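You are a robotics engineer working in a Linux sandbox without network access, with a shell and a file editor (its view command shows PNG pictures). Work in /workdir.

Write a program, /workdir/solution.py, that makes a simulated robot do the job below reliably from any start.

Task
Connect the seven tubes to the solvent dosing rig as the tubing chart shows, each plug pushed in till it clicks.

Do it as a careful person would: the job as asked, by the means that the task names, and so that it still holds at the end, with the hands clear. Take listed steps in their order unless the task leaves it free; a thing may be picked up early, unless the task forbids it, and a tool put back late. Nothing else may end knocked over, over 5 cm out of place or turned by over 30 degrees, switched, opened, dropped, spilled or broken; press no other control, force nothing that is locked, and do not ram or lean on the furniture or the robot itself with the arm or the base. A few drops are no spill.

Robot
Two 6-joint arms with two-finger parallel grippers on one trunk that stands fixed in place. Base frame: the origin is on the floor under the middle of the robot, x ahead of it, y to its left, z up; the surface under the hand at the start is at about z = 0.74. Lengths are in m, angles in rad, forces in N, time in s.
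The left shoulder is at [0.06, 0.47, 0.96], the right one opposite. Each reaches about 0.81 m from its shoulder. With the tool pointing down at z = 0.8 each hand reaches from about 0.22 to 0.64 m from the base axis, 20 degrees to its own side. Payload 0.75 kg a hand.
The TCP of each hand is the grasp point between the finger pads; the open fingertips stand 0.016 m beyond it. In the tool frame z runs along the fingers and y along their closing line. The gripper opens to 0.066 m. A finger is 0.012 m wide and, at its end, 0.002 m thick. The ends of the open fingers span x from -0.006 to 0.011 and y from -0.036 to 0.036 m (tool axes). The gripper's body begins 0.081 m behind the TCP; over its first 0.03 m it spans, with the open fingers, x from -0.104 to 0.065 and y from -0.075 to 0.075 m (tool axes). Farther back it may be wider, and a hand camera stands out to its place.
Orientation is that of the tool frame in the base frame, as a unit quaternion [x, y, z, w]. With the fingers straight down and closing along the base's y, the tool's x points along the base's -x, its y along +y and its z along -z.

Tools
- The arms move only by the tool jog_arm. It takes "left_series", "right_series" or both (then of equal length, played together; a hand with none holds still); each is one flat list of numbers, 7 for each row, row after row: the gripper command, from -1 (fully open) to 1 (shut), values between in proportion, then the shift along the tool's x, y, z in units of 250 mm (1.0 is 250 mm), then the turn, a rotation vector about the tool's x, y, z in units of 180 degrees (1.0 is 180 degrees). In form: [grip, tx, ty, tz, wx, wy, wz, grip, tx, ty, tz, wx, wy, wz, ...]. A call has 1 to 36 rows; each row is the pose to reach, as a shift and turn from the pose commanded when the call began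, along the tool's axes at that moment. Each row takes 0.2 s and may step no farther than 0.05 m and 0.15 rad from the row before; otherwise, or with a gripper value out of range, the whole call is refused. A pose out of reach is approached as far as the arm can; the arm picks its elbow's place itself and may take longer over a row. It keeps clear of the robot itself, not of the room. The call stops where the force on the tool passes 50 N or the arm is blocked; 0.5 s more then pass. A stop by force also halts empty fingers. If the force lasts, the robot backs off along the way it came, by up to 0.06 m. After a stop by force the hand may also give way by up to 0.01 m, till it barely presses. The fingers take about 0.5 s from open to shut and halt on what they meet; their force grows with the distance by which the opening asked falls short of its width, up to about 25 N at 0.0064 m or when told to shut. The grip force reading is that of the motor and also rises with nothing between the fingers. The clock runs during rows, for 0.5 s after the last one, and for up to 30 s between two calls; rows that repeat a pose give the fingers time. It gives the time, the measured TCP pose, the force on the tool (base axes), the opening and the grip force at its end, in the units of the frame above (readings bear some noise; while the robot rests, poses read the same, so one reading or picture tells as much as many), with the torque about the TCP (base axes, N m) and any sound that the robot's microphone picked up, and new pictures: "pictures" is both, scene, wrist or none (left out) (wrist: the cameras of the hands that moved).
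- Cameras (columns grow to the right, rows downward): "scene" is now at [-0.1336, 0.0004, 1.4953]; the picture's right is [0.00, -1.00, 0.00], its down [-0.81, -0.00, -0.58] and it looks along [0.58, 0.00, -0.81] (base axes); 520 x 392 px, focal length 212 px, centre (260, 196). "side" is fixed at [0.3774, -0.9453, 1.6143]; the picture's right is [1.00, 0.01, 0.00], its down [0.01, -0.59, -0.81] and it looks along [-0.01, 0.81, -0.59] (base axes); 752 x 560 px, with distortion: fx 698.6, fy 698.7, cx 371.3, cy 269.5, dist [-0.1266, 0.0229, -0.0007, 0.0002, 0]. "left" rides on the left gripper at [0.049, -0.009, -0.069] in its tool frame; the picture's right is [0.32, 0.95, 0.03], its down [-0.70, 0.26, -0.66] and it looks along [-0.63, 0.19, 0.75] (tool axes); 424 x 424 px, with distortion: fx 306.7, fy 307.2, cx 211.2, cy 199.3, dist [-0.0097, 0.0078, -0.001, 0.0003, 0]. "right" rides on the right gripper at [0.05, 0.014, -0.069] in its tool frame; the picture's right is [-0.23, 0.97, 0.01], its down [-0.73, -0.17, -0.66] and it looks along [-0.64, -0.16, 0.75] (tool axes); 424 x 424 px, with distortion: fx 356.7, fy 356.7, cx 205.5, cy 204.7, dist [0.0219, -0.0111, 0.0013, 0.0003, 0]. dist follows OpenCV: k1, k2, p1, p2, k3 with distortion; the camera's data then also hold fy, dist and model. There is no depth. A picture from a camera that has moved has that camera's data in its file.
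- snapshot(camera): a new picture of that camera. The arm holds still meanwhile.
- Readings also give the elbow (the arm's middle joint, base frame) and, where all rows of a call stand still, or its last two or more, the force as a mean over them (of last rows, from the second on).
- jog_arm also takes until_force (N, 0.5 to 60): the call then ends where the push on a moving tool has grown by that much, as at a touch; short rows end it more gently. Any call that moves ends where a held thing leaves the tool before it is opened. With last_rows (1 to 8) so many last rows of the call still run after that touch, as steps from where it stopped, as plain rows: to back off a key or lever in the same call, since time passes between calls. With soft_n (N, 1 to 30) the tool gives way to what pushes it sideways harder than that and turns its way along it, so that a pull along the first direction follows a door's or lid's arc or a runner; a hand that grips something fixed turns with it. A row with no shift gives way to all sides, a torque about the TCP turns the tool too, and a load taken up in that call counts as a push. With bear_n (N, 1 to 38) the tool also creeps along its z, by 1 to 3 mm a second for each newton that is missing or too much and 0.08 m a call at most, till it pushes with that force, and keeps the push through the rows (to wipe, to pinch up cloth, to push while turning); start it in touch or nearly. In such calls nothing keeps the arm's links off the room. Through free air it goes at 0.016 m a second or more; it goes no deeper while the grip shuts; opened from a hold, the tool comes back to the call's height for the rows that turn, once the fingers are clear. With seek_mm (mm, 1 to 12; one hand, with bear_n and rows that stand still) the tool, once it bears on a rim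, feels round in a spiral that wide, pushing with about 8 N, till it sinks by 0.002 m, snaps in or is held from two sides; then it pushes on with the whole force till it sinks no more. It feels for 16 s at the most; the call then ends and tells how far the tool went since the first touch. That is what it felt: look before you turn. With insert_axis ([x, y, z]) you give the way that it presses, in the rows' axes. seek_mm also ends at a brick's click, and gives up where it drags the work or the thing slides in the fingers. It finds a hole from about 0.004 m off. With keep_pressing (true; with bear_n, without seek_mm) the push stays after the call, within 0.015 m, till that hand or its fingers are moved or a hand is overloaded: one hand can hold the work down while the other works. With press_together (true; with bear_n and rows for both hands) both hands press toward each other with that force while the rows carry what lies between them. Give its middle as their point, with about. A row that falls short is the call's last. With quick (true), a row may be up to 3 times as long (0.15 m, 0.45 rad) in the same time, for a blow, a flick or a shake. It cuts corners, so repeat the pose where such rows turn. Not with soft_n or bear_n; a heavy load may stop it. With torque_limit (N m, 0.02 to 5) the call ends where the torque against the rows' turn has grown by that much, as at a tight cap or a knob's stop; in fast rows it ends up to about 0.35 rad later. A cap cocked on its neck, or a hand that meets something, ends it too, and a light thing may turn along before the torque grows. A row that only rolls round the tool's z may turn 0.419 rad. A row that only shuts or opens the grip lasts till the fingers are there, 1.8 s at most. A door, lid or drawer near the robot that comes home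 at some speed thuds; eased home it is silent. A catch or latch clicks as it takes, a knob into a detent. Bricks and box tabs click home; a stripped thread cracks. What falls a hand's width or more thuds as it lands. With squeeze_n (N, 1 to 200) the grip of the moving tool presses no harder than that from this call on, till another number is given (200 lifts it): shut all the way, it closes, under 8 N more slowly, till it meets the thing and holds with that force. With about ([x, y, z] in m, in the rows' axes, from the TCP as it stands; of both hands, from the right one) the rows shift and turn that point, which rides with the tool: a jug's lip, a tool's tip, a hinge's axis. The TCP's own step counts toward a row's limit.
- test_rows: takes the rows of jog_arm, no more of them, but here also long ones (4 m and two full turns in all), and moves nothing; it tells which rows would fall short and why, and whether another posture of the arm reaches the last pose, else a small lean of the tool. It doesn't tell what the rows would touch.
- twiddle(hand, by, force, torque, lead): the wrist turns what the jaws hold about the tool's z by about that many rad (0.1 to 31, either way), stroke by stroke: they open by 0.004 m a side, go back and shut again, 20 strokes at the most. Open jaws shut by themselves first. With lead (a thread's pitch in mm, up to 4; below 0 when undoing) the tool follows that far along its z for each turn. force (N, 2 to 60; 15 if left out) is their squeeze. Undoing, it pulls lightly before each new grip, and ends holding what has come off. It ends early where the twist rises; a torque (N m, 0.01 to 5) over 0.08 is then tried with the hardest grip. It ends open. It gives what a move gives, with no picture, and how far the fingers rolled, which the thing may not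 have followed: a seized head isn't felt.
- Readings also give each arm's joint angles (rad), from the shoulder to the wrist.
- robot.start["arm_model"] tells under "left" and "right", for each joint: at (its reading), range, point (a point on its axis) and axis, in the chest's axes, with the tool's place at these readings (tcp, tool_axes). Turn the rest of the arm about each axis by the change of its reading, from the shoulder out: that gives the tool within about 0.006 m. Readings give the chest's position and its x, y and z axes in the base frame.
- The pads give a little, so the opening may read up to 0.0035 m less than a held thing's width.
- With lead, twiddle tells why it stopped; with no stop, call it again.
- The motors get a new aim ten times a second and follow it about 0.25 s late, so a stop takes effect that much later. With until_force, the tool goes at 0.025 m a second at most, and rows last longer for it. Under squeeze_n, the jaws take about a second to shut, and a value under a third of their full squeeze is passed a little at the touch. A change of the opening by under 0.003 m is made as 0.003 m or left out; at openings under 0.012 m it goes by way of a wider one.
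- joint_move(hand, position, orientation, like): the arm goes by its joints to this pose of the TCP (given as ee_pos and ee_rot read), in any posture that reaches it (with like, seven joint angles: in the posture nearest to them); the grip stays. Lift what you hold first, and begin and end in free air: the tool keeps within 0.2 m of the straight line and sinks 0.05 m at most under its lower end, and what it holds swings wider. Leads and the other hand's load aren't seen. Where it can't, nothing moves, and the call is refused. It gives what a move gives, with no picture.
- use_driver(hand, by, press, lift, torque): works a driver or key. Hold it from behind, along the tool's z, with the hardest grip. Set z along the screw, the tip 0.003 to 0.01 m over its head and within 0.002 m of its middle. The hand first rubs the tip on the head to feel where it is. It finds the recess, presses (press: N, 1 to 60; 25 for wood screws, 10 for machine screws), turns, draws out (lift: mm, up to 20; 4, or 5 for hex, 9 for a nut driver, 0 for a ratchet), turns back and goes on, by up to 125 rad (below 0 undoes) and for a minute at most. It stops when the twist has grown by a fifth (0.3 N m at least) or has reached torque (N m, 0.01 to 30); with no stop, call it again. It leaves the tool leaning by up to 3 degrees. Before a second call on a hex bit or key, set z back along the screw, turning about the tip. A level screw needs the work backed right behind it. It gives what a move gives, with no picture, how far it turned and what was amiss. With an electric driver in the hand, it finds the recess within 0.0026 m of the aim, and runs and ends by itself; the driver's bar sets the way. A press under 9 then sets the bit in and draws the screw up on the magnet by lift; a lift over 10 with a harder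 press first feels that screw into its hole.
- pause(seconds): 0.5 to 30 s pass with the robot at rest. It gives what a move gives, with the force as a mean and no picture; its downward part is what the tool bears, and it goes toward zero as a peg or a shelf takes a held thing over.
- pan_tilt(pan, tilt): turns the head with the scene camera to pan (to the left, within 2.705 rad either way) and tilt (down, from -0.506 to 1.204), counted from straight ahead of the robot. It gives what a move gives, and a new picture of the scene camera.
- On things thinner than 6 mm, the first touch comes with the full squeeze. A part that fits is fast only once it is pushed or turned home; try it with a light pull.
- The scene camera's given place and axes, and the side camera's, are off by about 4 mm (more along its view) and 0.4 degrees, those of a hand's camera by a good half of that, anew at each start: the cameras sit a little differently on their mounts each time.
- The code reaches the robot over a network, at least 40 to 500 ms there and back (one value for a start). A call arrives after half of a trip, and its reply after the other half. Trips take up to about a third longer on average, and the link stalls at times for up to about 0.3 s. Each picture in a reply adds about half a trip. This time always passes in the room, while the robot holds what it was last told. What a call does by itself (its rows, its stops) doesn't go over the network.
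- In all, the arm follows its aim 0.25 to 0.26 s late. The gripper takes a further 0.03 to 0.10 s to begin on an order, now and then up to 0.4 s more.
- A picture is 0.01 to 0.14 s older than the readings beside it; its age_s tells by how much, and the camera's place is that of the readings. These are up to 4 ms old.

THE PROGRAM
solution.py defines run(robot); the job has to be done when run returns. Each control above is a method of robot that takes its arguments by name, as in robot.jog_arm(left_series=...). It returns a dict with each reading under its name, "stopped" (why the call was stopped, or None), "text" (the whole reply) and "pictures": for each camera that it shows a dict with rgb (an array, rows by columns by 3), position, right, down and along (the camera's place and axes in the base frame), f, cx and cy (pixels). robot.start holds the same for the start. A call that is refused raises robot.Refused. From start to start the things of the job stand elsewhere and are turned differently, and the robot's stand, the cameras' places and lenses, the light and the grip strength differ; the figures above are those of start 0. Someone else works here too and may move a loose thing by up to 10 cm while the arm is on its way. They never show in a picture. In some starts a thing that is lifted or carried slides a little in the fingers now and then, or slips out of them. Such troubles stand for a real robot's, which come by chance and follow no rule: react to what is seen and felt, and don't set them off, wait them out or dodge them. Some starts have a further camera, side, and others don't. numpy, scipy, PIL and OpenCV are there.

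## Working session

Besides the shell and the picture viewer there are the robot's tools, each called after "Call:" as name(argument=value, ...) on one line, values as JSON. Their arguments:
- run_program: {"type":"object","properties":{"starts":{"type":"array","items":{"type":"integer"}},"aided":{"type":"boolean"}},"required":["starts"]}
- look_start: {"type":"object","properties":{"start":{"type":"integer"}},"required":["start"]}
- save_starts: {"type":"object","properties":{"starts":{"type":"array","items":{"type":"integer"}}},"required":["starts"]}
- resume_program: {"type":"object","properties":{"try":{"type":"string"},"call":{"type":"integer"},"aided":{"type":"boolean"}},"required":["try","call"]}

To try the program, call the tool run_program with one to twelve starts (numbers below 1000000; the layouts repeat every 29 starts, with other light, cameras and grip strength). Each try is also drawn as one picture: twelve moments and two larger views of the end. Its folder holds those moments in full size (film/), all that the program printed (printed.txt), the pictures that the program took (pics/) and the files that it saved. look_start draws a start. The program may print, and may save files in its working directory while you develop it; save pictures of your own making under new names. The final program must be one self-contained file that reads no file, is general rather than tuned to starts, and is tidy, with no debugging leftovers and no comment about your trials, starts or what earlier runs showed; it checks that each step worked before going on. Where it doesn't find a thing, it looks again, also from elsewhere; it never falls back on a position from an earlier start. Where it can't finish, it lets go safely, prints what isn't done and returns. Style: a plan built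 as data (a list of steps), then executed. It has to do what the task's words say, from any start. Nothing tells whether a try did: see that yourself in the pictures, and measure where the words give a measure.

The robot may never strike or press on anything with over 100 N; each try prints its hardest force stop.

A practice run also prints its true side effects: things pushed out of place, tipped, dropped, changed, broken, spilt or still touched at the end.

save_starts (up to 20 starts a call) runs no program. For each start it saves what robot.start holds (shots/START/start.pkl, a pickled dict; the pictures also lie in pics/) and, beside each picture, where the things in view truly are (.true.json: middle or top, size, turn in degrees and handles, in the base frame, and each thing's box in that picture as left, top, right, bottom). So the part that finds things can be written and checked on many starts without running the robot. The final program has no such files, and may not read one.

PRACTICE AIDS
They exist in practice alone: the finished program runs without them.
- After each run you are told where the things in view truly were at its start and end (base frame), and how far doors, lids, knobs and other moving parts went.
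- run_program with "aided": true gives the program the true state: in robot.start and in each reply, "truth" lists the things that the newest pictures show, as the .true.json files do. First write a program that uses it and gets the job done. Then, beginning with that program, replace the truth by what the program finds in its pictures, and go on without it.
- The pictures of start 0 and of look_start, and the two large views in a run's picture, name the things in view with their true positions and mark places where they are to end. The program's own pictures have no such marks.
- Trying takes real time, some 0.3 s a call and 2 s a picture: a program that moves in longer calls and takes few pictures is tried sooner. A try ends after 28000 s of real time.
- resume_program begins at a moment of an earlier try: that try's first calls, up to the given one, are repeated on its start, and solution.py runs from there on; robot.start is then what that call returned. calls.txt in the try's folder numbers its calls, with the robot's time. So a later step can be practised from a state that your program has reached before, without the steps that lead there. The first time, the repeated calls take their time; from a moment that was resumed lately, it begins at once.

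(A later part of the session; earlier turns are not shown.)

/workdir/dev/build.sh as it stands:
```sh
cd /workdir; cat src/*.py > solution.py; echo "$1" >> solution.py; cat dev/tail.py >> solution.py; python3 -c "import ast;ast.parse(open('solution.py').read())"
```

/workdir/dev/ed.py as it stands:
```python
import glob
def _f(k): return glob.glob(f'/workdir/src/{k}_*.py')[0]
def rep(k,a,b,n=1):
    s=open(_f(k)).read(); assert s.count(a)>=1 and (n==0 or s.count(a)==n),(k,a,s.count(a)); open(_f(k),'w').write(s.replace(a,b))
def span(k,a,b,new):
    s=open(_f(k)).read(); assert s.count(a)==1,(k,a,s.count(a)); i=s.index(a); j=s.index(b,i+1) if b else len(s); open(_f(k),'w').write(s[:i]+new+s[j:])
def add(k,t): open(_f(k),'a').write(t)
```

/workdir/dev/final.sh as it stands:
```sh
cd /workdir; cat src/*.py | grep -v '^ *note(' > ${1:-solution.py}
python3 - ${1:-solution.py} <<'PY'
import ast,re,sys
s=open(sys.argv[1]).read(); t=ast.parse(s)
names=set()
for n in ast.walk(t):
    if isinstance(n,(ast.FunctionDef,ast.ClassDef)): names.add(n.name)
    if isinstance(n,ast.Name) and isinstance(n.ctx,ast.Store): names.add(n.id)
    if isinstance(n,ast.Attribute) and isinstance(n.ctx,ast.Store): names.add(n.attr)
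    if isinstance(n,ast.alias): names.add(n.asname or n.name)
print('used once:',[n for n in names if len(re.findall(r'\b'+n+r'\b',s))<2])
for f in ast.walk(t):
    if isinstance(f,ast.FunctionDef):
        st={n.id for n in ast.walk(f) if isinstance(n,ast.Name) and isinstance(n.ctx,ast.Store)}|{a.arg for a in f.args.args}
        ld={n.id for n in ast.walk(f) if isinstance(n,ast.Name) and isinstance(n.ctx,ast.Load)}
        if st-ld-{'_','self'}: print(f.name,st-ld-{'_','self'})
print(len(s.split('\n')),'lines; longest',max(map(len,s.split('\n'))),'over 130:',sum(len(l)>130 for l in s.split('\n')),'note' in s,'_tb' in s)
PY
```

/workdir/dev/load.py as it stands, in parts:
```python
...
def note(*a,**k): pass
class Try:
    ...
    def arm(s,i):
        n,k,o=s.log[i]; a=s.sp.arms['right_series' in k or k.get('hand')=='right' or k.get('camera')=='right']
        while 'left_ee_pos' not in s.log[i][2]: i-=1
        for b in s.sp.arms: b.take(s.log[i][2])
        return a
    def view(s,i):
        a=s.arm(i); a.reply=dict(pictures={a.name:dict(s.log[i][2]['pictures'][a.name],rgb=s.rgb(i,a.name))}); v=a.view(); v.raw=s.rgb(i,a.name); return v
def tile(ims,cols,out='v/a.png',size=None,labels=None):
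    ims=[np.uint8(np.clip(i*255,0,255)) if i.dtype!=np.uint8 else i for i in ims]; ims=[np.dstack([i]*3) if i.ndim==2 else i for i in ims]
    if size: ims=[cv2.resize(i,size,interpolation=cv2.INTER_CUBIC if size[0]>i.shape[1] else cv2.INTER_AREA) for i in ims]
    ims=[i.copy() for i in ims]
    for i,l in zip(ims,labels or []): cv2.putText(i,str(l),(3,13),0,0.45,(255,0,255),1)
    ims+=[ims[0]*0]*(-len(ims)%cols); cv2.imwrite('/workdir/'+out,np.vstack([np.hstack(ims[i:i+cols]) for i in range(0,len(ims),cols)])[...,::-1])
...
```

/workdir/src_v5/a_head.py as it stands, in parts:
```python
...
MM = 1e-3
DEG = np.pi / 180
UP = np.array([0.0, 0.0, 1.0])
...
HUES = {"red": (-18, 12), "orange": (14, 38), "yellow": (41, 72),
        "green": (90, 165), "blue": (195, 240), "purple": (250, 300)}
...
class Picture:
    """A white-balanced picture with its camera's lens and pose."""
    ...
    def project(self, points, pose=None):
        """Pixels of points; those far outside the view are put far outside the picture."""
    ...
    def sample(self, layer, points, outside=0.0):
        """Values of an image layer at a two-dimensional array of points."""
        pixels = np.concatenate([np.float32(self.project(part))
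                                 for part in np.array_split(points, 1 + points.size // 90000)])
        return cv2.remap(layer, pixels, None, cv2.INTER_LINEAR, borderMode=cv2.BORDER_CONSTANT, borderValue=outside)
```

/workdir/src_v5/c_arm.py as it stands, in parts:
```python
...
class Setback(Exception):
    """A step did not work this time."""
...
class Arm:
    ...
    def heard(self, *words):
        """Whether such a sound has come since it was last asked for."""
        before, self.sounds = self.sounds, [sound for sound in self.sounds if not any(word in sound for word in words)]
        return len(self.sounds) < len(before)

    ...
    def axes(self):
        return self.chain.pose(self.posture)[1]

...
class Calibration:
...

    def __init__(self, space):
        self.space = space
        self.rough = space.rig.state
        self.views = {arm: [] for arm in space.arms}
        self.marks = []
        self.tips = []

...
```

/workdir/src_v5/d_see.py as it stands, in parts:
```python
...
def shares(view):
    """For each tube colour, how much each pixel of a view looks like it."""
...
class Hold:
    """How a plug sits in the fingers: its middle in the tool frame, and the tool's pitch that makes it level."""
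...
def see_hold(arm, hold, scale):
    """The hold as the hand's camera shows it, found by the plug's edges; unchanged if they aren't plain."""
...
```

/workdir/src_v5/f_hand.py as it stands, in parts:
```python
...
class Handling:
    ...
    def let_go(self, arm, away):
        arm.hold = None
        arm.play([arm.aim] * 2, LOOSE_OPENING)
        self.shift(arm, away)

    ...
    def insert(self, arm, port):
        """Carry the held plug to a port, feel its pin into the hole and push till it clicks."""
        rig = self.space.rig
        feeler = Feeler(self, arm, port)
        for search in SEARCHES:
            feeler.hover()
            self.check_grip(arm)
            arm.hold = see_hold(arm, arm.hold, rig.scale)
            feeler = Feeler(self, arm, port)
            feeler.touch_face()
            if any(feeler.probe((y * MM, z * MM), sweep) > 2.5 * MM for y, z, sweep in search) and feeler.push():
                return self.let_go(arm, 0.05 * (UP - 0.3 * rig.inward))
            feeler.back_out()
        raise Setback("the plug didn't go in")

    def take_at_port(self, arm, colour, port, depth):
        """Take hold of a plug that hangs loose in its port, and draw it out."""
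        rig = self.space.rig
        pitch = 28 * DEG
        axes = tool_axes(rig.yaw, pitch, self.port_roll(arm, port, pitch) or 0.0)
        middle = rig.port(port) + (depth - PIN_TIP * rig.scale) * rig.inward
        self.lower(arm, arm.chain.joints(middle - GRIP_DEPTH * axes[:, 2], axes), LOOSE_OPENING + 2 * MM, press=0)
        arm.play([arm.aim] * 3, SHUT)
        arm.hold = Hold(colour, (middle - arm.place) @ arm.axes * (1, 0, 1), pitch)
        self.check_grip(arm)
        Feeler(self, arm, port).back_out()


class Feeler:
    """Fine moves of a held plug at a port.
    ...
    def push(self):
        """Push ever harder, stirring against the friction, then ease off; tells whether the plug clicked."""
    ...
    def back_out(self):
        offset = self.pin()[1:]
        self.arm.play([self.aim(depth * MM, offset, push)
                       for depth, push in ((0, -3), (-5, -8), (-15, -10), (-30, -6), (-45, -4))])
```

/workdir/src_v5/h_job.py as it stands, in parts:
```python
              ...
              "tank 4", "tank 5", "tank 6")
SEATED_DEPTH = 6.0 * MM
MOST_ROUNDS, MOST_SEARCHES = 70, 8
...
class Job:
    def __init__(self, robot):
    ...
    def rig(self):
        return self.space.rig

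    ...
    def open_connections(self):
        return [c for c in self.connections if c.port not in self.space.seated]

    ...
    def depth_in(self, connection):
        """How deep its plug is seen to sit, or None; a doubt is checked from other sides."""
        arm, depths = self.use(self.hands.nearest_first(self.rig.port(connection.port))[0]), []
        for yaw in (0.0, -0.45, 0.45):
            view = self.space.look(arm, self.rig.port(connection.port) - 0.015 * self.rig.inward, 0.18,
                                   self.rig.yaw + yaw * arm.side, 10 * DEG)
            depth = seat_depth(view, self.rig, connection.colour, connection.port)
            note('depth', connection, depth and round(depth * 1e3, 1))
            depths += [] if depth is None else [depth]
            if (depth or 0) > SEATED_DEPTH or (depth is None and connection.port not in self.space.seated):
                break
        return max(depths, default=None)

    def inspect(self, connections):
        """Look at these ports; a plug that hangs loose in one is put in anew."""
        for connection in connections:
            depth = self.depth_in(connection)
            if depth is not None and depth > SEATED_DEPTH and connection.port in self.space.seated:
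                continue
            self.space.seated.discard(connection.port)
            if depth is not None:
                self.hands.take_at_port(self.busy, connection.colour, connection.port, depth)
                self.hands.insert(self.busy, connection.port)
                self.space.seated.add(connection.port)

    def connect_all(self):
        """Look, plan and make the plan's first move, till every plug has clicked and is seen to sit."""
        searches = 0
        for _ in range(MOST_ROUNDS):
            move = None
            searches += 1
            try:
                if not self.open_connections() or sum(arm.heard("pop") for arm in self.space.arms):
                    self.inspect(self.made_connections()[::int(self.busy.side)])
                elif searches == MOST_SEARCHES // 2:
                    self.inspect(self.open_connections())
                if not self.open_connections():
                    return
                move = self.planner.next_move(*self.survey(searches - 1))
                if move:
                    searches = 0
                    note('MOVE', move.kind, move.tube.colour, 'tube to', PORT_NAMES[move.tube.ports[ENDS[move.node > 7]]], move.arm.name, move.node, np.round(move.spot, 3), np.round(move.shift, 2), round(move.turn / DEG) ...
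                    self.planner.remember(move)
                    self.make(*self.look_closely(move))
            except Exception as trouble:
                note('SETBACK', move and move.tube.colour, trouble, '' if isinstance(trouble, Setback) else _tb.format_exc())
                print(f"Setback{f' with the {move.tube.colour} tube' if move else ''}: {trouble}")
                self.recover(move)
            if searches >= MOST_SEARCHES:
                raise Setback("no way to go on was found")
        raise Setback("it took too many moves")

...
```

```bash
cd /workdir && cat > dev/ends.py <<'EOF'
# ends.py cols size which try... : final inspection pictures
exec(open('/workdir/dev/load.py').read())
cols,size,which=int(sys.argv[1]),int(sys.argv[2]),eval(sys.argv[3]); ims=[];L=[]
for n in sys.argv[4:]:
    F=sorted((f for f in glob.glob(f'runs/{n}/pics/*.png') if 'scene' not in f and 'side' not in f),key=lambda f:int(os.path.basename(f).split('_')[0]))[-14:]
    F.sort(key=lambda f:-json.load(open(f[:-3]+'json'))['position'][1])
    for w in which:
        im=cv2.imread(F[w])[...,::-1]; J=json.load(open(F[w][:-3]+'json'))
        ang=np.degrees(np.arctan2(-J['down'][1],-J['right'][1]))
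        im=cv2.warpAffine(im,cv2.getRotationMatrix2D((212,212),ang,1),(424,424))[110:330,52:372]
        ims.append(im); L.append(n[9:]+' '+os.path.basename(F[w])[:3])
tile(ims,cols,size=(size,size*220//320),labels=L)
EOF
python3 dev/ends.py 3 460 "[2,3,4]" 017_start3722
```

```text
(no output)
```

View /workdir/v/a.png

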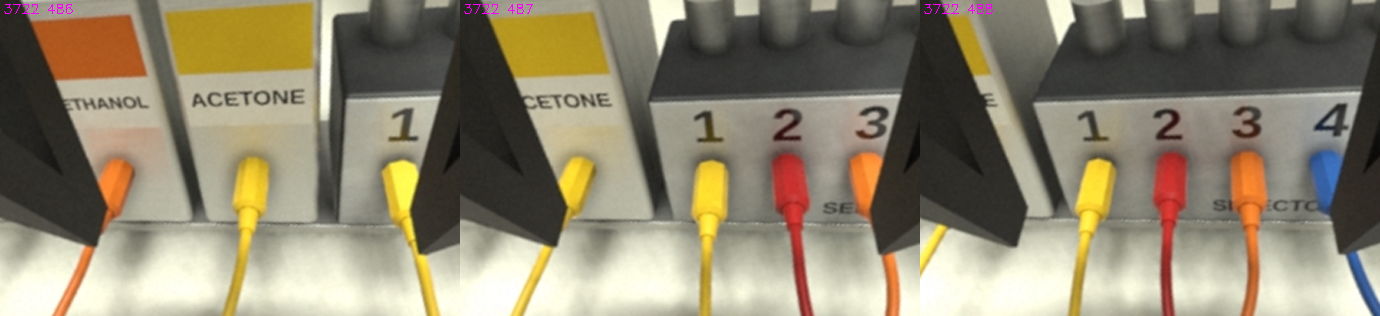

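```bash
cd /workdir && cat > dev/t.py <<'EOF'
import glob,re,numpy as np
R=[]
for f in sorted(glob.glob('/workdir/runs/01[3456]*/out.txt')):
    L=open(f).read().split('\n'); cur=None; H={}
    for l in L:
        m=re.search(r'MOVE insert (\w+ tube to \w+ \w+)',l)
        if m: cur=m.group(1); H[cur]=[]
        elif ' MOVE ' in l: cur=None
        elif cur and re.search(r' push | slack|snap|pop',l): H[cur].append(re.sub(r'\s+',' ',l.split(']',1)[1].split(']')[0]).replace('!! jog_arm',''))
        m=re.search(r'\[(\d+).* depth (\w+ tube to \w+ \w+) ([\d.]+)',l)
        if m: R.append((float(m.group(3)),f.split('/')[3],m.group(1),m.group(2),' |'.join(H.get(m.group(2),[]))))
R.sort(); d=np.array([r[0] for r in R]); print(len(d),np.histogram(d,np.arange(4,12,0.5))[0])
for r in R[:14]: print(*r)
EOF
python3 dev/t.py
```

```text
510 [  0   1   0   0   1   1   4  15  37  90 129 106  81  32   7]
0.1 013_start27 476 red tube to valve 2  push 13 [5.6 0.3 0.7 |  snap | push 19 [9.3 0.3 0.8 | slack [ 9.2 -0.1 0.8
0.8 013_start27 477 red tube to valve 2  push 13 [5.6 0.3 0.7 |  snap | push 19 [9.3 0.3 0.8 | slack [ 9.2 -0.1 0.8
4.8 016_start516 669 blue tube to tank 5  push 13 [ 5.9 -1.9 -0.8 |  snap | push 19 [ 9. -2.5 -0.7 | slack [ 8.8 -1.6 -0.4
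6.4 015_start28 465 green tube to tank 4  push 13 [ 5. 0.7 -0.7 |  snap | push 19 [ 8.5 0.8 -0.5 | slack [ 8.5 -0.2 -0.5
6.9 016_start436 459 purple tube to tank 6  push 13 [ 5.4 0.5 -0.6 |  snap | push 19 [ 8.8 0.5 -0.6 | slack [ 8.9 0.5 -0.4
7.1 014_start13 457 purple tube to tank 6  push 13 [ 4.8 -0.9 -0.3 |  snap | push 19 [ 8.5 -1.3 -0.4 | slack [ 8.1 -0.2 -0.4
7.3 015_start20 421 purple tube to tank 6  push 13 [ 5.3 0.2 -0.3 |  snap | push 19 [ 8.6 0.1 -0.  | slack [ 8.7 -0.1 -0.1
7.4 014_start16 625 green tube to tank 4  push 13 [ 5.7 -2.4 -2.6 | push 19 [ 6.6 -3. -2.4 |  snap | push 25 [10.6 -3.5 -2.6 | slack [10.1 -1.7 -2.2
7.4 015_start22 562 blue tube to tank 5  push 13 [5.1 0.7 0.3 |  snap | push 19 [8.3 0.9 0.8 | slack [8.6 0. 0.3
7.6 014_start0 425 black tube to valve OUT  push 13 [ 8. 0.3 -1.2 |  snap | push 19 [10.4 0.7 -0.7 | slack [10. 0.7 -0.7
7.6 014_start10 414 red tube to tank 1  push 13 [ 5. -0. -1.3 |  snap | push 19 [ 8.5 -0. -1.1 | slack [ 8.4 0. -1.1
7.6 014_start11 435 purple tube to tank 6  push 13 [ 5.3 -0.6 0.4 |  snap | push 19 [ 8.7 -0.7 0.5 | slack [8.9 0. 0.2
7.6 015_start21 398 black tube to valve OUT  push 13 [ 5. 1.1 -0.6 | push 19 [ 7.2 1.3 -0.7 |  snap | push 25 [ 9.9 1.5 -0.7 | slack [ 9.3 0.8 -0.4
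7.7 013_start3 416 black tube to valve OUT   snap | push 13 [ 8.4 0.1 -0.7 | slack [ 8.4 0.3 -0.8
```

```bash
cd /workdir && cat > dev/t.py <<'EOF'
exec(open('/workdir/dev/load.py').read())
F=sorted((f for f in glob.glob('runs/017_start3722/pics/*.png') if 'scene' not in f and 'side' not in f),key=lambda f:int(os.path.basename(f).split('_')[0]))
P=np.array([0.556,0.27,0.791]); ims=[];L=[]
for f in F[18:-12]:
    J=json.load(open(f[:-3]+'json')); im=cv2.imread(f)[...,::-1]; v=Picture(dict(J,rgb=im)); p=v.project(P); d=np.linalg.norm(v.place-P)
    if d<0.3 and 20<p.min() and p.max()<404:
        ang=np.degrees(np.arctan2(-J['down'][1],-J['right'][1])); M=cv2.getRotationMatrix2D(tuple(map(float,p)),ang,d/0.2); M[:,2]+=np.array([125,100])-p
        ims.append(cv2.warpAffine(im,M,(250,200))); L.append(os.path.basename(f)[:5])
print(len(F),len(ims)); tile(ims,5,labels=L)
EOF
python3 dev/t.py
```

```text
122 7
```

View /workdir/v/a.png

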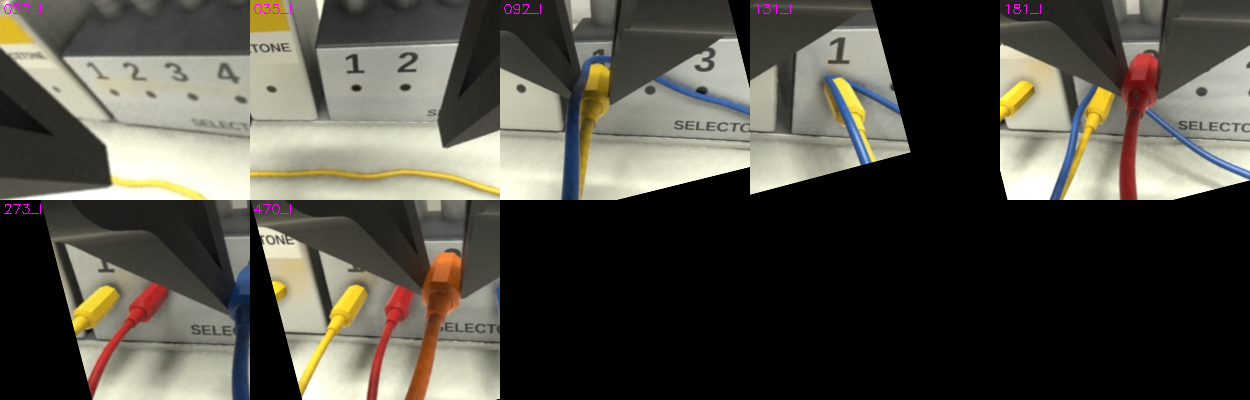

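```bash
cd /workdir && bash dev/build.sh "
Job.connect_all = lambda self: None
"; cat > dev/nose.py <<'EOF'
exec(open('/workdir/dev/load.py').read())
R=[]
for d in sorted(glob.glob('runs/01[3456]*/log.pkl')):
    T=Try(d.split('/')[1])
    for i,k,n in T.notes:
        if k!='held': continue
        a=T.arm(i); v=T.view(i); h=Hold(**n['hold'])
        al,si=np.meshgrid(np.arange(8,28,0.5)*MM,np.arange(-5,5.1,0.5)*MM)
        P=a.place+(h.middle+al[...,None]*h.axis+si[...,None]*np.array([0,1,0]))@a.axes.T
        s={c:float(v.sample(np.float32(shares(v)[c]*(v.chroma>0.12)),P).mean()) for c in HUES if c!=h.colour}; c=max(s,key=s.get)
        nxt=[l for l in T.out if l.startswith('[') and int(l[1:].split()[0])>i and (' slack' in l or 'SETBACK' in l or ' held' in l)][:1]
        p=v.project(P[10,10]).astype(int); im=np.pad(v.raw,((90,90),(90,90),(0,0)))[p[1]:p[1]+180,p[0]:p[0]+180]
        R.append((s[c],T.name,i,h.colour,c,nxt[0].split('] ',1)[1][:40] if nxt else '',im))
R.sort(key=lambda r:-r[0]); print(len(R),np.round([r[0] for r in R[:60]],2))
for r in R[:21]: print(round(r[0],2),*r[1:6])
tile([r[6] for r in R[:21]],7,size=(180,180),labels=[f'{r[1][9:]} {r[2]} {r[0]:.2f}' for r in R[:21]])
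EOF
python3 dev/nose.py
```

```text
588 [0.38 0.18 0.08 0.03 0.02 0.02 0.02 0.02 0.01 0.01 0.01 0.01 0.01 0.01 0.   0.   0.   0.   0.   0.   0.   0.   0.   0.   0.   0.   0.   0.   0.   0.   0.   0.   0.   0.   0.   0.   0.   0.   0.
 0.   0.   0.   0.   0.   0.   0.   0.   0.   0.   0.   0.   0.   0.   0.   0.   0.   0.   0.   0.   0.  ]
0.38 013_start27 484 red yellow  slack [ 8.6  0.6 -0.4]
0.18 013_start1 321 purple orange  slack [9.9 0.1 1.8]
0.08 016_start393 504 orange red  slack [10.5 -0.1 -0.2]
0.03 013_start12 444 orange red  slack [9.2 0.2 0.5]
0.02 013_start23 169 red orange  slack [ 9.   0.1 -0.1]
0.02 016_start393 468 orange red  slack [9.1 0.1 0.7]
0.02 015_start21 378 orange red  slack [ 9.3  0.2 -0.1]
0.02 015_start22 435 red orange  slack [ 9.5  0.3 -0. ]
0.01 013_start27 219 yellow orange  slack [10.1 -0.1  0.7]
0.01 015_start1 377 orange red  slack [ 9.5 -0.5  0.9]
0.01 013_start15 403 orange red  slack [ 9.   0.1 -0.2]
0.01 013_start27 294 red orange  slack [10.1 -0.1  0.2]
0.01 013_start27 319 red orange  slack [ 9.2 -0.1  0.8]
0.01 016_start393 252 yellow orange  slack [ 9.6 -0.4  0.7]
0.0 015_start1 45 yellow orange held yellow [-1.3  1.2] pitch 29.0 score
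0.0 015_start18 391 orange red  slack [10.2 -0.3  0. ]
0.0 015_start1 355 orange red  slack [8.9 0.2 0.8]
0.0 016_start350 159 red orange  slack [9.6 0.4 0.3]
0.0 016_start393 275 yellow orange  slack [10.  -0.  -0.1]
0.0 015_start21 207 yellow orange  slack [9.5 0.2 0.2]
0.0 013_start12 229 yellow orange  slack [10.1  0.4  0.7]
```

View /workdir/v/a.png

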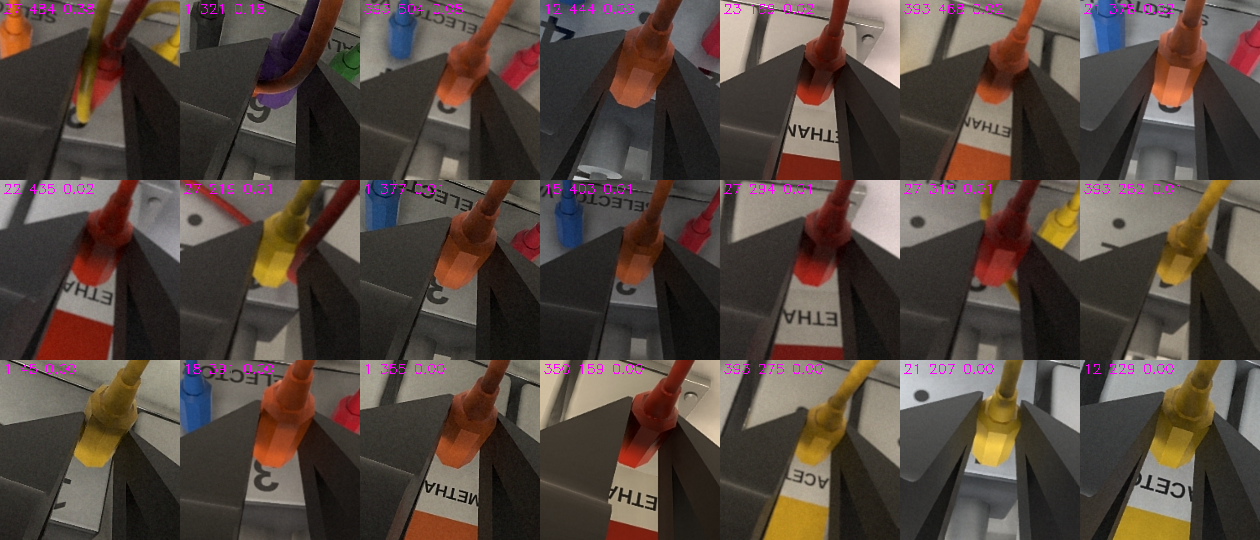

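Call:
run_program(starts=[3722], aided=true)

```text
start 3722: the program ran to its end; ended at 53 s after 23 calls; force stops 0; side effects: none; picture: runs/018_start3722/film.png
truly, at the start (base frame, m): red tube middle [0.379, 0.246, 0.75]; red tube plug middle [0.459, 0.459, 0.754], turned -15.0 degrees; red tube plug middle [0.381, 0.032, 0.754], turned 28.0 degrees; orange tube middle [0.303, 0.096, 0.75]; orange tube plug middle [0.275, 0.318, 0.754], turned 14.0 degrees; orange tube plug middle [0.274, -0.124, 0.754], turned -12.0 degrees; yellow tube middle [0.505, 0.188, 0.75]; yellow tube plug middle [0.513, 0.415, 0.754], turned 11.0 degrees; yellow tube plug middle [0.453, -0.036, 0.754], turned -10.0 degrees; green tube middle [0.334, 0.106, 0.753]; green tube plug middle [0.369, 0.333, 0.754], turned -16.0 degrees; green tube plug middle [0.332, -0.123, 0.754], turned -5.0 degrees; blue tube middle [0.504, 0.058, 0.751]; blue tube plug middle [0.475, 0.284, 0.754], turned 1.0 degrees; blue tube plug middle [0.474, -0.158, 0.754], turned -34.0 degrees; purple tube middle [0.32, 0.223, 0.752]
truly, at the end (base frame, m): red tube middle [0.379, 0.246, 0.75]; red tube plug middle [0.459, 0.459, 0.754], turned -15.0 degrees; red tube plug middle [0.381, 0.032, 0.754], turned 28.0 degrees; orange tube middle [0.303, 0.096, 0.75]; orange tube plug middle [0.275, 0.318, 0.754], turned 14.0 degrees; orange tube plug middle [0.274, -0.124, 0.754], turned -12.0 degrees; yellow tube middle [0.505, 0.188, 0.75]; yellow tube plug middle [0.513, 0.415, 0.754], turned 11.0 degrees; yellow tube plug middle [0.453, -0.036, 0.754], turned -10.0 degrees; green tube middle [0.334, 0.106, 0.753]; green tube plug middle [0.369, 0.333, 0.754], turned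 -16.0 degrees; green tube plug middle [0.332, -0.123, 0.754], turned -5.0 degrees; blue tube middle [0.504, 0.058, 0.751]; blue tube plug middle [0.475, 0.284, 0.754], turned 1.0 degrees; blue tube plug middle [0.474, -0.158, 0.754], turned -34.0 degrees; purple tube middle [0.32, 0.223, 0.752]
All seven tubes are connected as the chart shows.
```

```bash
cd /workdir && bash dev/build.sh "
def run(robot):
    import pickle
    job = Job(robot); sp = job.space
    c = [n for n in pickle.load(open('/workdir/runs/018_start3722/log.pkl','rb'))[1] if n[1]=='cal'][-1][2]
    sp.rig = rig = Rig(c['rig'])
    for a,e,f in zip(sp.arms,c['err'],c['fingers']): a.error=e; a.fingers=f
    job.connections=[Connection(dict(zip('roygbpk',COLOURS))[c],i) for i,c in enumerate('royyrobgpkkgbp')]
    sp.seated=set(range(14)); job.stand_clear(); arm=sp.arms[0]; H=job.hands
    def depths():
        for yaw in (0,-0.45,0.45):
            v=sp.look(arm, rig.port(3)-0.015*rig.inward, 0.18, rig.yaw+yaw, 10*DEG)
            print('depths', yaw, [round(1e3*(seat_depth(v,rig,job.connections[p].colour,p) or 0),1) for p in (3,4)])
    def grip(depth):
        pitch=28*DEG; axes=tool_axes(rig.yaw,pitch,H.port_roll(arm,3,pitch) or 0.0)
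        middle=rig.port(3)+(depth-PIN_TIP*rig.scale)*rig.inward
        H.lower(arm, arm.chain.joints(middle-GRIP_DEPTH*axes[:,2],axes), 22*MM, press=0)
        arm.play([arm.aim]*3, SHUT)
        arm.hold=Hold('yellow',(middle-arm.place)@arm.axes*(1,0,1),pitch)
        return Feeler(H,arm,3)
    depths(); sp.seated.discard(3)
    f=grip(6*MM); print('push click', f.push(), f.pin(), [s for s in arm.sounds if s]); H.let_go(arm,0.05*(UP-0.3*rig.inward)); depths()
    H.take_at_port(arm,'yellow',3,7*MM); print('pulled', [s for s in arm.sounds if s], arm.gap)
    H.insert(arm,3); depths(); sp.rest(arm)
_init = Arm.__init__
def _i(self, robot, name):
    import pickle
    s = pickle.load(open('/workdir/runs/018_start3722/log.pkl','rb'))[0][0][2]
    robot.start = {**s, **robot.start, 'pictures': {**(robot.start.get('pictures') or {}), **robot.snapshot(camera=name)['pictures']}}
    _init(self, robot, name)
Arm.__init__ = _i
"
```

```text
(no output)
```

Call:
resume_program(try="017_start3722", call=445, aided=true)

```text
start 3722: the program ran to its end; ended at 1196 s after 42 calls; force stops 0; side effects: none; picture: runs/019_start3722/film.png
truly, at the start (base frame, m): red tube middle [0.379, 0.246, 0.75]; red tube plug middle [0.459, 0.459, 0.754], turned -15.0 degrees; red tube plug middle [0.381, 0.032, 0.754], turned 28.0 degrees; orange tube middle [0.303, 0.096, 0.75]; orange tube plug middle [0.275, 0.318, 0.754], turned 14.0 degrees; orange tube plug middle [0.274, -0.124, 0.754], turned -12.0 degrees; yellow tube middle [0.505, 0.188, 0.75]; yellow tube plug middle [0.513, 0.415, 0.754], turned 11.0 degrees; yellow tube plug middle [0.453, -0.036, 0.754], turned -10.0 degrees; green tube middle [0.334, 0.106, 0.753]; green tube plug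 middle [0.369, 0.333, 0.754], turned -16.0 degrees; green tube plug middle [0.332, -0.123, 0.754], turned -5.0 degrees; blue tube middle [0.504, 0.058, 0.751]; blue tube plug middle [0.475, 0.284, 0.754], turned 1.0 degrees; blue tube plug middle [0.474, -0.158, 0.754], turned -34.0 degrees; purple tube middle [0.32, 0.223, 0.752]
truly, at the end (base frame, m): red tube middle [0.446, 0.348, 0.768]; red tube plug middle [0.555, 0.455, 0.791], turned -88.0 degrees; red tube plug middle [0.554, 0.249, 0.792], turned 87.0 degrees; orange tube middle [0.444, 0.32, 0.771]; orange tube plug middle [0.555, 0.396, 0.791], turned -87.0 degrees; orange tube plug middle [0.554, 0.218, 0.791], turned 93.0 degrees; yellow tube middle [0.439, 0.327, 0.768]; yellow tube plug middle [0.555, 0.337, 0.791], turned -89.0 degrees; yellow tube plug middle [0.555, 0.28, 0.791], turned -97.0 degrees; green tube middle [0.444, 0.041, 0.772]; green tube plug middle [0.552, 0.157, 0.791], turned -86.0 degrees; green tube plug middle [0.551, -0.046, 0.791], turned 91.0 degrees; blue tube middle [0.471, 0.043, 0.773]; blue tube plug middle [0.554, 0.187, 0.791], turned 91.0 degrees; blue tube plug middle [0.552, -0.105, 0.791], turned 86.0 degrees; purple tube middle [0.456, -0.018, 0.77]
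depths 0 [np.float64(6.6), np.float64(10.0)]
depths -0.45 [np.float64(5.8), np.float64(8.8)]
depths 0.45 [np.float64(6.7), np.float64(9.8)]
push click False [ 0.0097 -0.0004  0.0004] []
depths 0 [np.float64(10.1), np.float64(9.9)]
depths -0.45 [np.float64(9.8), np.float64(9.2)]
depths 0.45 [np.float64(10.1), np.float64(9.6)]
pulled ['pop'] 0.0119
depths 0 [np.float64(9.8), np.float64(9.4)]
depths -0.45 [np.float64(9.9), np.float64(9.4)]
depths 0.45 [np.float64(10.1), np.float64(9.5)]
```

```bash
cd /workdir && python3 - <<'EOF'
exec(open('dev/ed.py').read())
add('d','''

def nose_fouled(arm):
    """Whether a tube of another colour lies across the nose of the held plug, where the port would trap it."""
    view, hold = arm.view(), arm.hold
    along, across = np.meshgrid(np.arange(8, 28, 0.5) * MM, np.arange(-5, 5.1, 0.5) * MM)
    nose = arm.place + (hold.middle + along[..., None] * hold.axis + across[..., None] * (0, 1, 0)) @ arm.axes.T
    return any(view.sample(np.float32(shares(view)[colour] * (view.chroma > 0.12)), nose).mean() > 0.13
               for colour in HUES if colour != hold.colour)
''')
rep('f',"""    def __init__(self, space):
        self.space = space

    def on_table""","""    def __init__(self, space):
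        self.space = space
        self.fouled_once = set()

    def on_table""")
rep('f',"""            arm.hold = see_hold(arm, arm.hold, rig.scale)
""","""            arm.hold = see_hold(arm, arm.hold, rig.scale)
            if port not in self.fouled_once and nose_fouled(arm):
                self.fouled_once.add(port)
                raise Setback("another tube lies across the plug")
""")
rep('f',"return self.let_go(arm, 0.05 * (UP - 0.3 * rig.inward))","return self.leave_port(arm)")
rep('f','''"""Take hold of a plug that hangs loose in its port, and draw it out."""''','''"""Take hold of a plug whose pin is that deep in its port."""''')
rep('f',"""        Feeler(self, arm, port).back_out()
""","""        return Feeler(self, arm, port)

    def leave_port(self, arm):
        self.let_go(arm, 0.05 * (UP - 0.3 * self.space.rig.inward))
""")
rep('h',"SEATED_DEPTH = 6.0 * MM","LATCHED_DEPTH, FLUSH_DEPTH = 6.0 * MM, 7.9 * MM")
rep('h',"if (depth or 0) > SEATED_DEPTH or","if (depth or 0) > FLUSH_DEPTH or")
span('h',"    def inspect(self","    def connect_all",'''    def inspect(self, connections):
        """Look at these ports; a plug that stands proud is pressed home, and one that hangs loose is put in anew."""
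        for connection in connections:
            colour, port, depth = connection.colour, connection.port, self.depth_in(connection)
            if port in self.space.seated and LATCHED_DEPTH < (depth or 0) < FLUSH_DEPTH:
                note('PRESS', connection)
                self.hands.take_at_port(self.busy, colour, port, depth).push()
                self.hands.leave_port(self.busy)
                depth = self.depth_in(connection)
            if port in self.space.seated and (depth or 0) > LATCHED_DEPTH:
                continue
            self.space.seated.discard(port)
            if depth is not None:
                self.hands.take_at_port(self.busy, colour, port, depth).back_out()
                self.hands.insert(self.busy, port)
                self.space.seated.add(port)

    def popped(self):
        """Whether a plug has been heard to come out."""
        return sum(arm.heard("pop") for arm in self.space.arms) > 0

''')
rep('h',"""if not self.open_connections() or sum(arm.heard("pop") for arm in self.space.arms):""","if self.popped() or not self.open_connections():")
rep('h',"""                if not self.open_connections():
                    return
""","""                if not self.open_connections() and not self.popped():
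                    return
""")
EOF
cat > dev/t.py <<'EOF'
exec(open('/workdir/dev/load.py').read())
T=Try('018_start3722'); i=max(k for k,c in T.file if c=='left'); T.view(i); a=T.sp.arms[0]
for f in ('092','181','273','470'):
    a.reply['pictures']['left']['rgb']=cv2.imread(f'runs/017_start3722/pics/{f}_left.png')[...,::-1].copy()
    a.hold=see_hold(a,Hold({'092':'yellow','181':'red','273':'blue','470':'orange'}[f],np.array([1,0,14])*MM,30*DEG),T.rig.scale); print(f,a.hold,nose_fouled(a))
EOF
python3 dev/t.py; sed -n '/def recover/,/def depth_in/p' src/h_job.py
```

```text
092 Hold(colour='yellow', middle=array([0.002, 0.   , 0.014]), pitch=np.float64(0.5096361415823442)) False
181 Hold(colour='red', middle=array([0.001, 0.   , 0.013]), pitch=np.float64(0.5235987755982988)) False
273 Hold(colour='blue', middle=array([-0.   ,  0.   ,  0.014]), pitch=np.float64(0.5235987755982988)) False
470 Hold(colour='orange', middle=array([0.003, 0.   , 0.012]), pitch=np.float64(0.5235987755982988)) False
    def recover(self, move=None):
        """Lay down whatever the working hand holds and lift it clear."""
        arm = self.busy
        if move and arm.hold and arm.gap > 8 * MM:
            with suppress(Setback):
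                self.put_aside(move.tube, move.node)
        if arm.opening == SHUT and arm.gap > 0.8 * MM:
            with suppress(Setback):
                self.hands.shift(arm, -max(0.0, self.rig.local(arm.place)[0] + 0.11) * self.rig.inward)
                self.hands.shift(arm, (self.rig.table + 6 * MM + tip_drop(arm.axes, LOOSE_OPENING) - arm.place[2]) * UP)
        for _ in range(3):
            if arm.opening == SHUT or arm.place[2] < self.rig.table + 0.06:
                with suppress(Setback):
                    self.hands.let_go(arm, 0.07 * UP)

    def depth_in(self, connection):
```

```bash
cd /workdir && cat > dev/t.py <<'EOF'
exec(open('/workdir/dev/load.py').read())
T=Try('018_start3722'); i=max(k for k,c in T.file if c=='left'); T.view(i); a=T.sp.arms[0]
im=a.reply['pictures']['left']['rgb']=cv2.imread(f'runs/017_start3722/pics/092_left.png')[...,::-1].copy()
h=a.hold=see_hold(a,Hold('yellow',np.array([1,0,14])*MM,30*DEG),T.rig.scale); v=a.view()
al,si=np.meshgrid(np.arange(8,28,0.5)*MM,np.arange(-5,5.1,0.5)*MM)
P=a.place+(h.middle+al[...,None]*h.axis+si[...,None]*np.array([0,1,0]))@a.axes.T
print([round(float(v.sample(np.float32(shares(v)['blue']*(v.chroma>t)),P).mean()),2) for t in (0.12,0.09,0.06,0.04,0)])
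im=im.copy(); p=v.project(P[10,10]).astype(int); cv2.polylines(im,[np.int32(v.project(P[[0,0,-1,-1],[0,-1,-1,0]]))],True,(255,0,255))
S=np.s_[p[1]-70:p[1]+70,p[0]-70:p[0]+70]; tile([im[S],shares(v)['blue'][S]],2,size=(300,300))
EOF
python3 dev/t.py; sed -i 's/chroma>0.12/chroma>0.06/; /^tile/d; s/R\[:21\]/R[:8]/; s/R\[:60\]/R[:20]/' dev/nose.py; python3 dev/nose.py
```

```text
[0.07, 0.08, 0.09, 0.09, 0.09]
588 [0.38 0.19 0.08 0.04 0.03 0.02 0.02 0.02 0.02 0.02 0.01 0.01 0.01 0.01 0.01 0.01 0.01 0.01 0.01 0.  ]
0.38 013_start27 484 red yellow  slack [ 8.6  0.6 -0.4]
0.19 013_start1 321 purple orange  slack [9.9 0.1 1.8]
0.08 016_start393 504 orange red  slack [10.5 -0.1 -0.2]
0.04 013_start12 444 orange red  slack [9.2 0.2 0.5]
0.03 015_start21 378 orange red  slack [ 9.3  0.2 -0.1]
0.02 013_start23 169 red orange  slack [ 9.   0.1 -0.1]
0.02 015_start22 435 red orange  slack [ 9.5  0.3 -0. ]
0.02 016_start393 468 orange red  slack [9.1 0.1 0.7]
```

View /workdir/v/a.png

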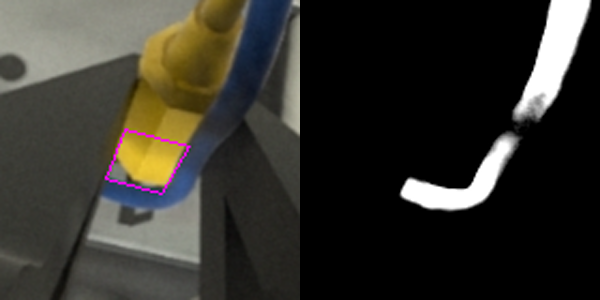

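```bash
cd /workdir && sed -i 's/np.arange(8,28,0.5)/np.arange(12,38,0.5)/' dev/t.py dev/nose.py && sed -i 's/chroma>0.06/chroma>0.09/' dev/nose.py && python3 dev/t.py && python3 dev/nose.py
```

```text
[0.37, 0.39, 0.39, 0.39, 0.39]
588 [0.44 0.08 0.05 0.03 0.02 0.01 0.01 0.01 0.01 0.01 0.01 0.01 0.   0.   0.   0.   0.   0.   0.   0.  ]
0.44 013_start27 484 red yellow  slack [ 8.6  0.6 -0.4]
0.08 013_start1 321 purple orange  slack [9.9 0.1 1.8]
0.05 016_start393 504 orange red  slack [10.5 -0.1 -0.2]
0.03 013_start12 444 orange red  slack [9.2 0.2 0.5]
0.02 013_start23 169 red orange  slack [ 9.   0.1 -0.1]
0.01 015_start22 435 red orange  slack [ 9.5  0.3 -0. ]
0.01 015_start1 377 orange red  slack [ 9.5 -0.5  0.9]
0.01 015_start21 378 orange red  slack [ 9.3  0.2 -0.1]
```

```bash
cd /workdir && python3 - <<'EOF'
exec(open('dev/ed.py').read())
rep('d',"np.arange(8, 28, 0.5)","np.arange(12, 38, 0.5)")
rep('d',"(view.chroma > 0.12)), nose).mean() > 0.13","(view.chroma > 0.09)), nose).mean() > 0.2")
EOF
rm -rf src_v6; cp -r src src_v6; bash dev/final.sh dev/final_v6.py; bash dev/build.sh "
FLUSH_DEPTH = 20 * MM
_nf = nose_fouled
def nose_fouled(arm): return _nf(arm) or arm.hold.colour == 'green'
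"
```

```text
used once: ['__str__']
1972 lines; longest 120 over 130: 0 False False
```

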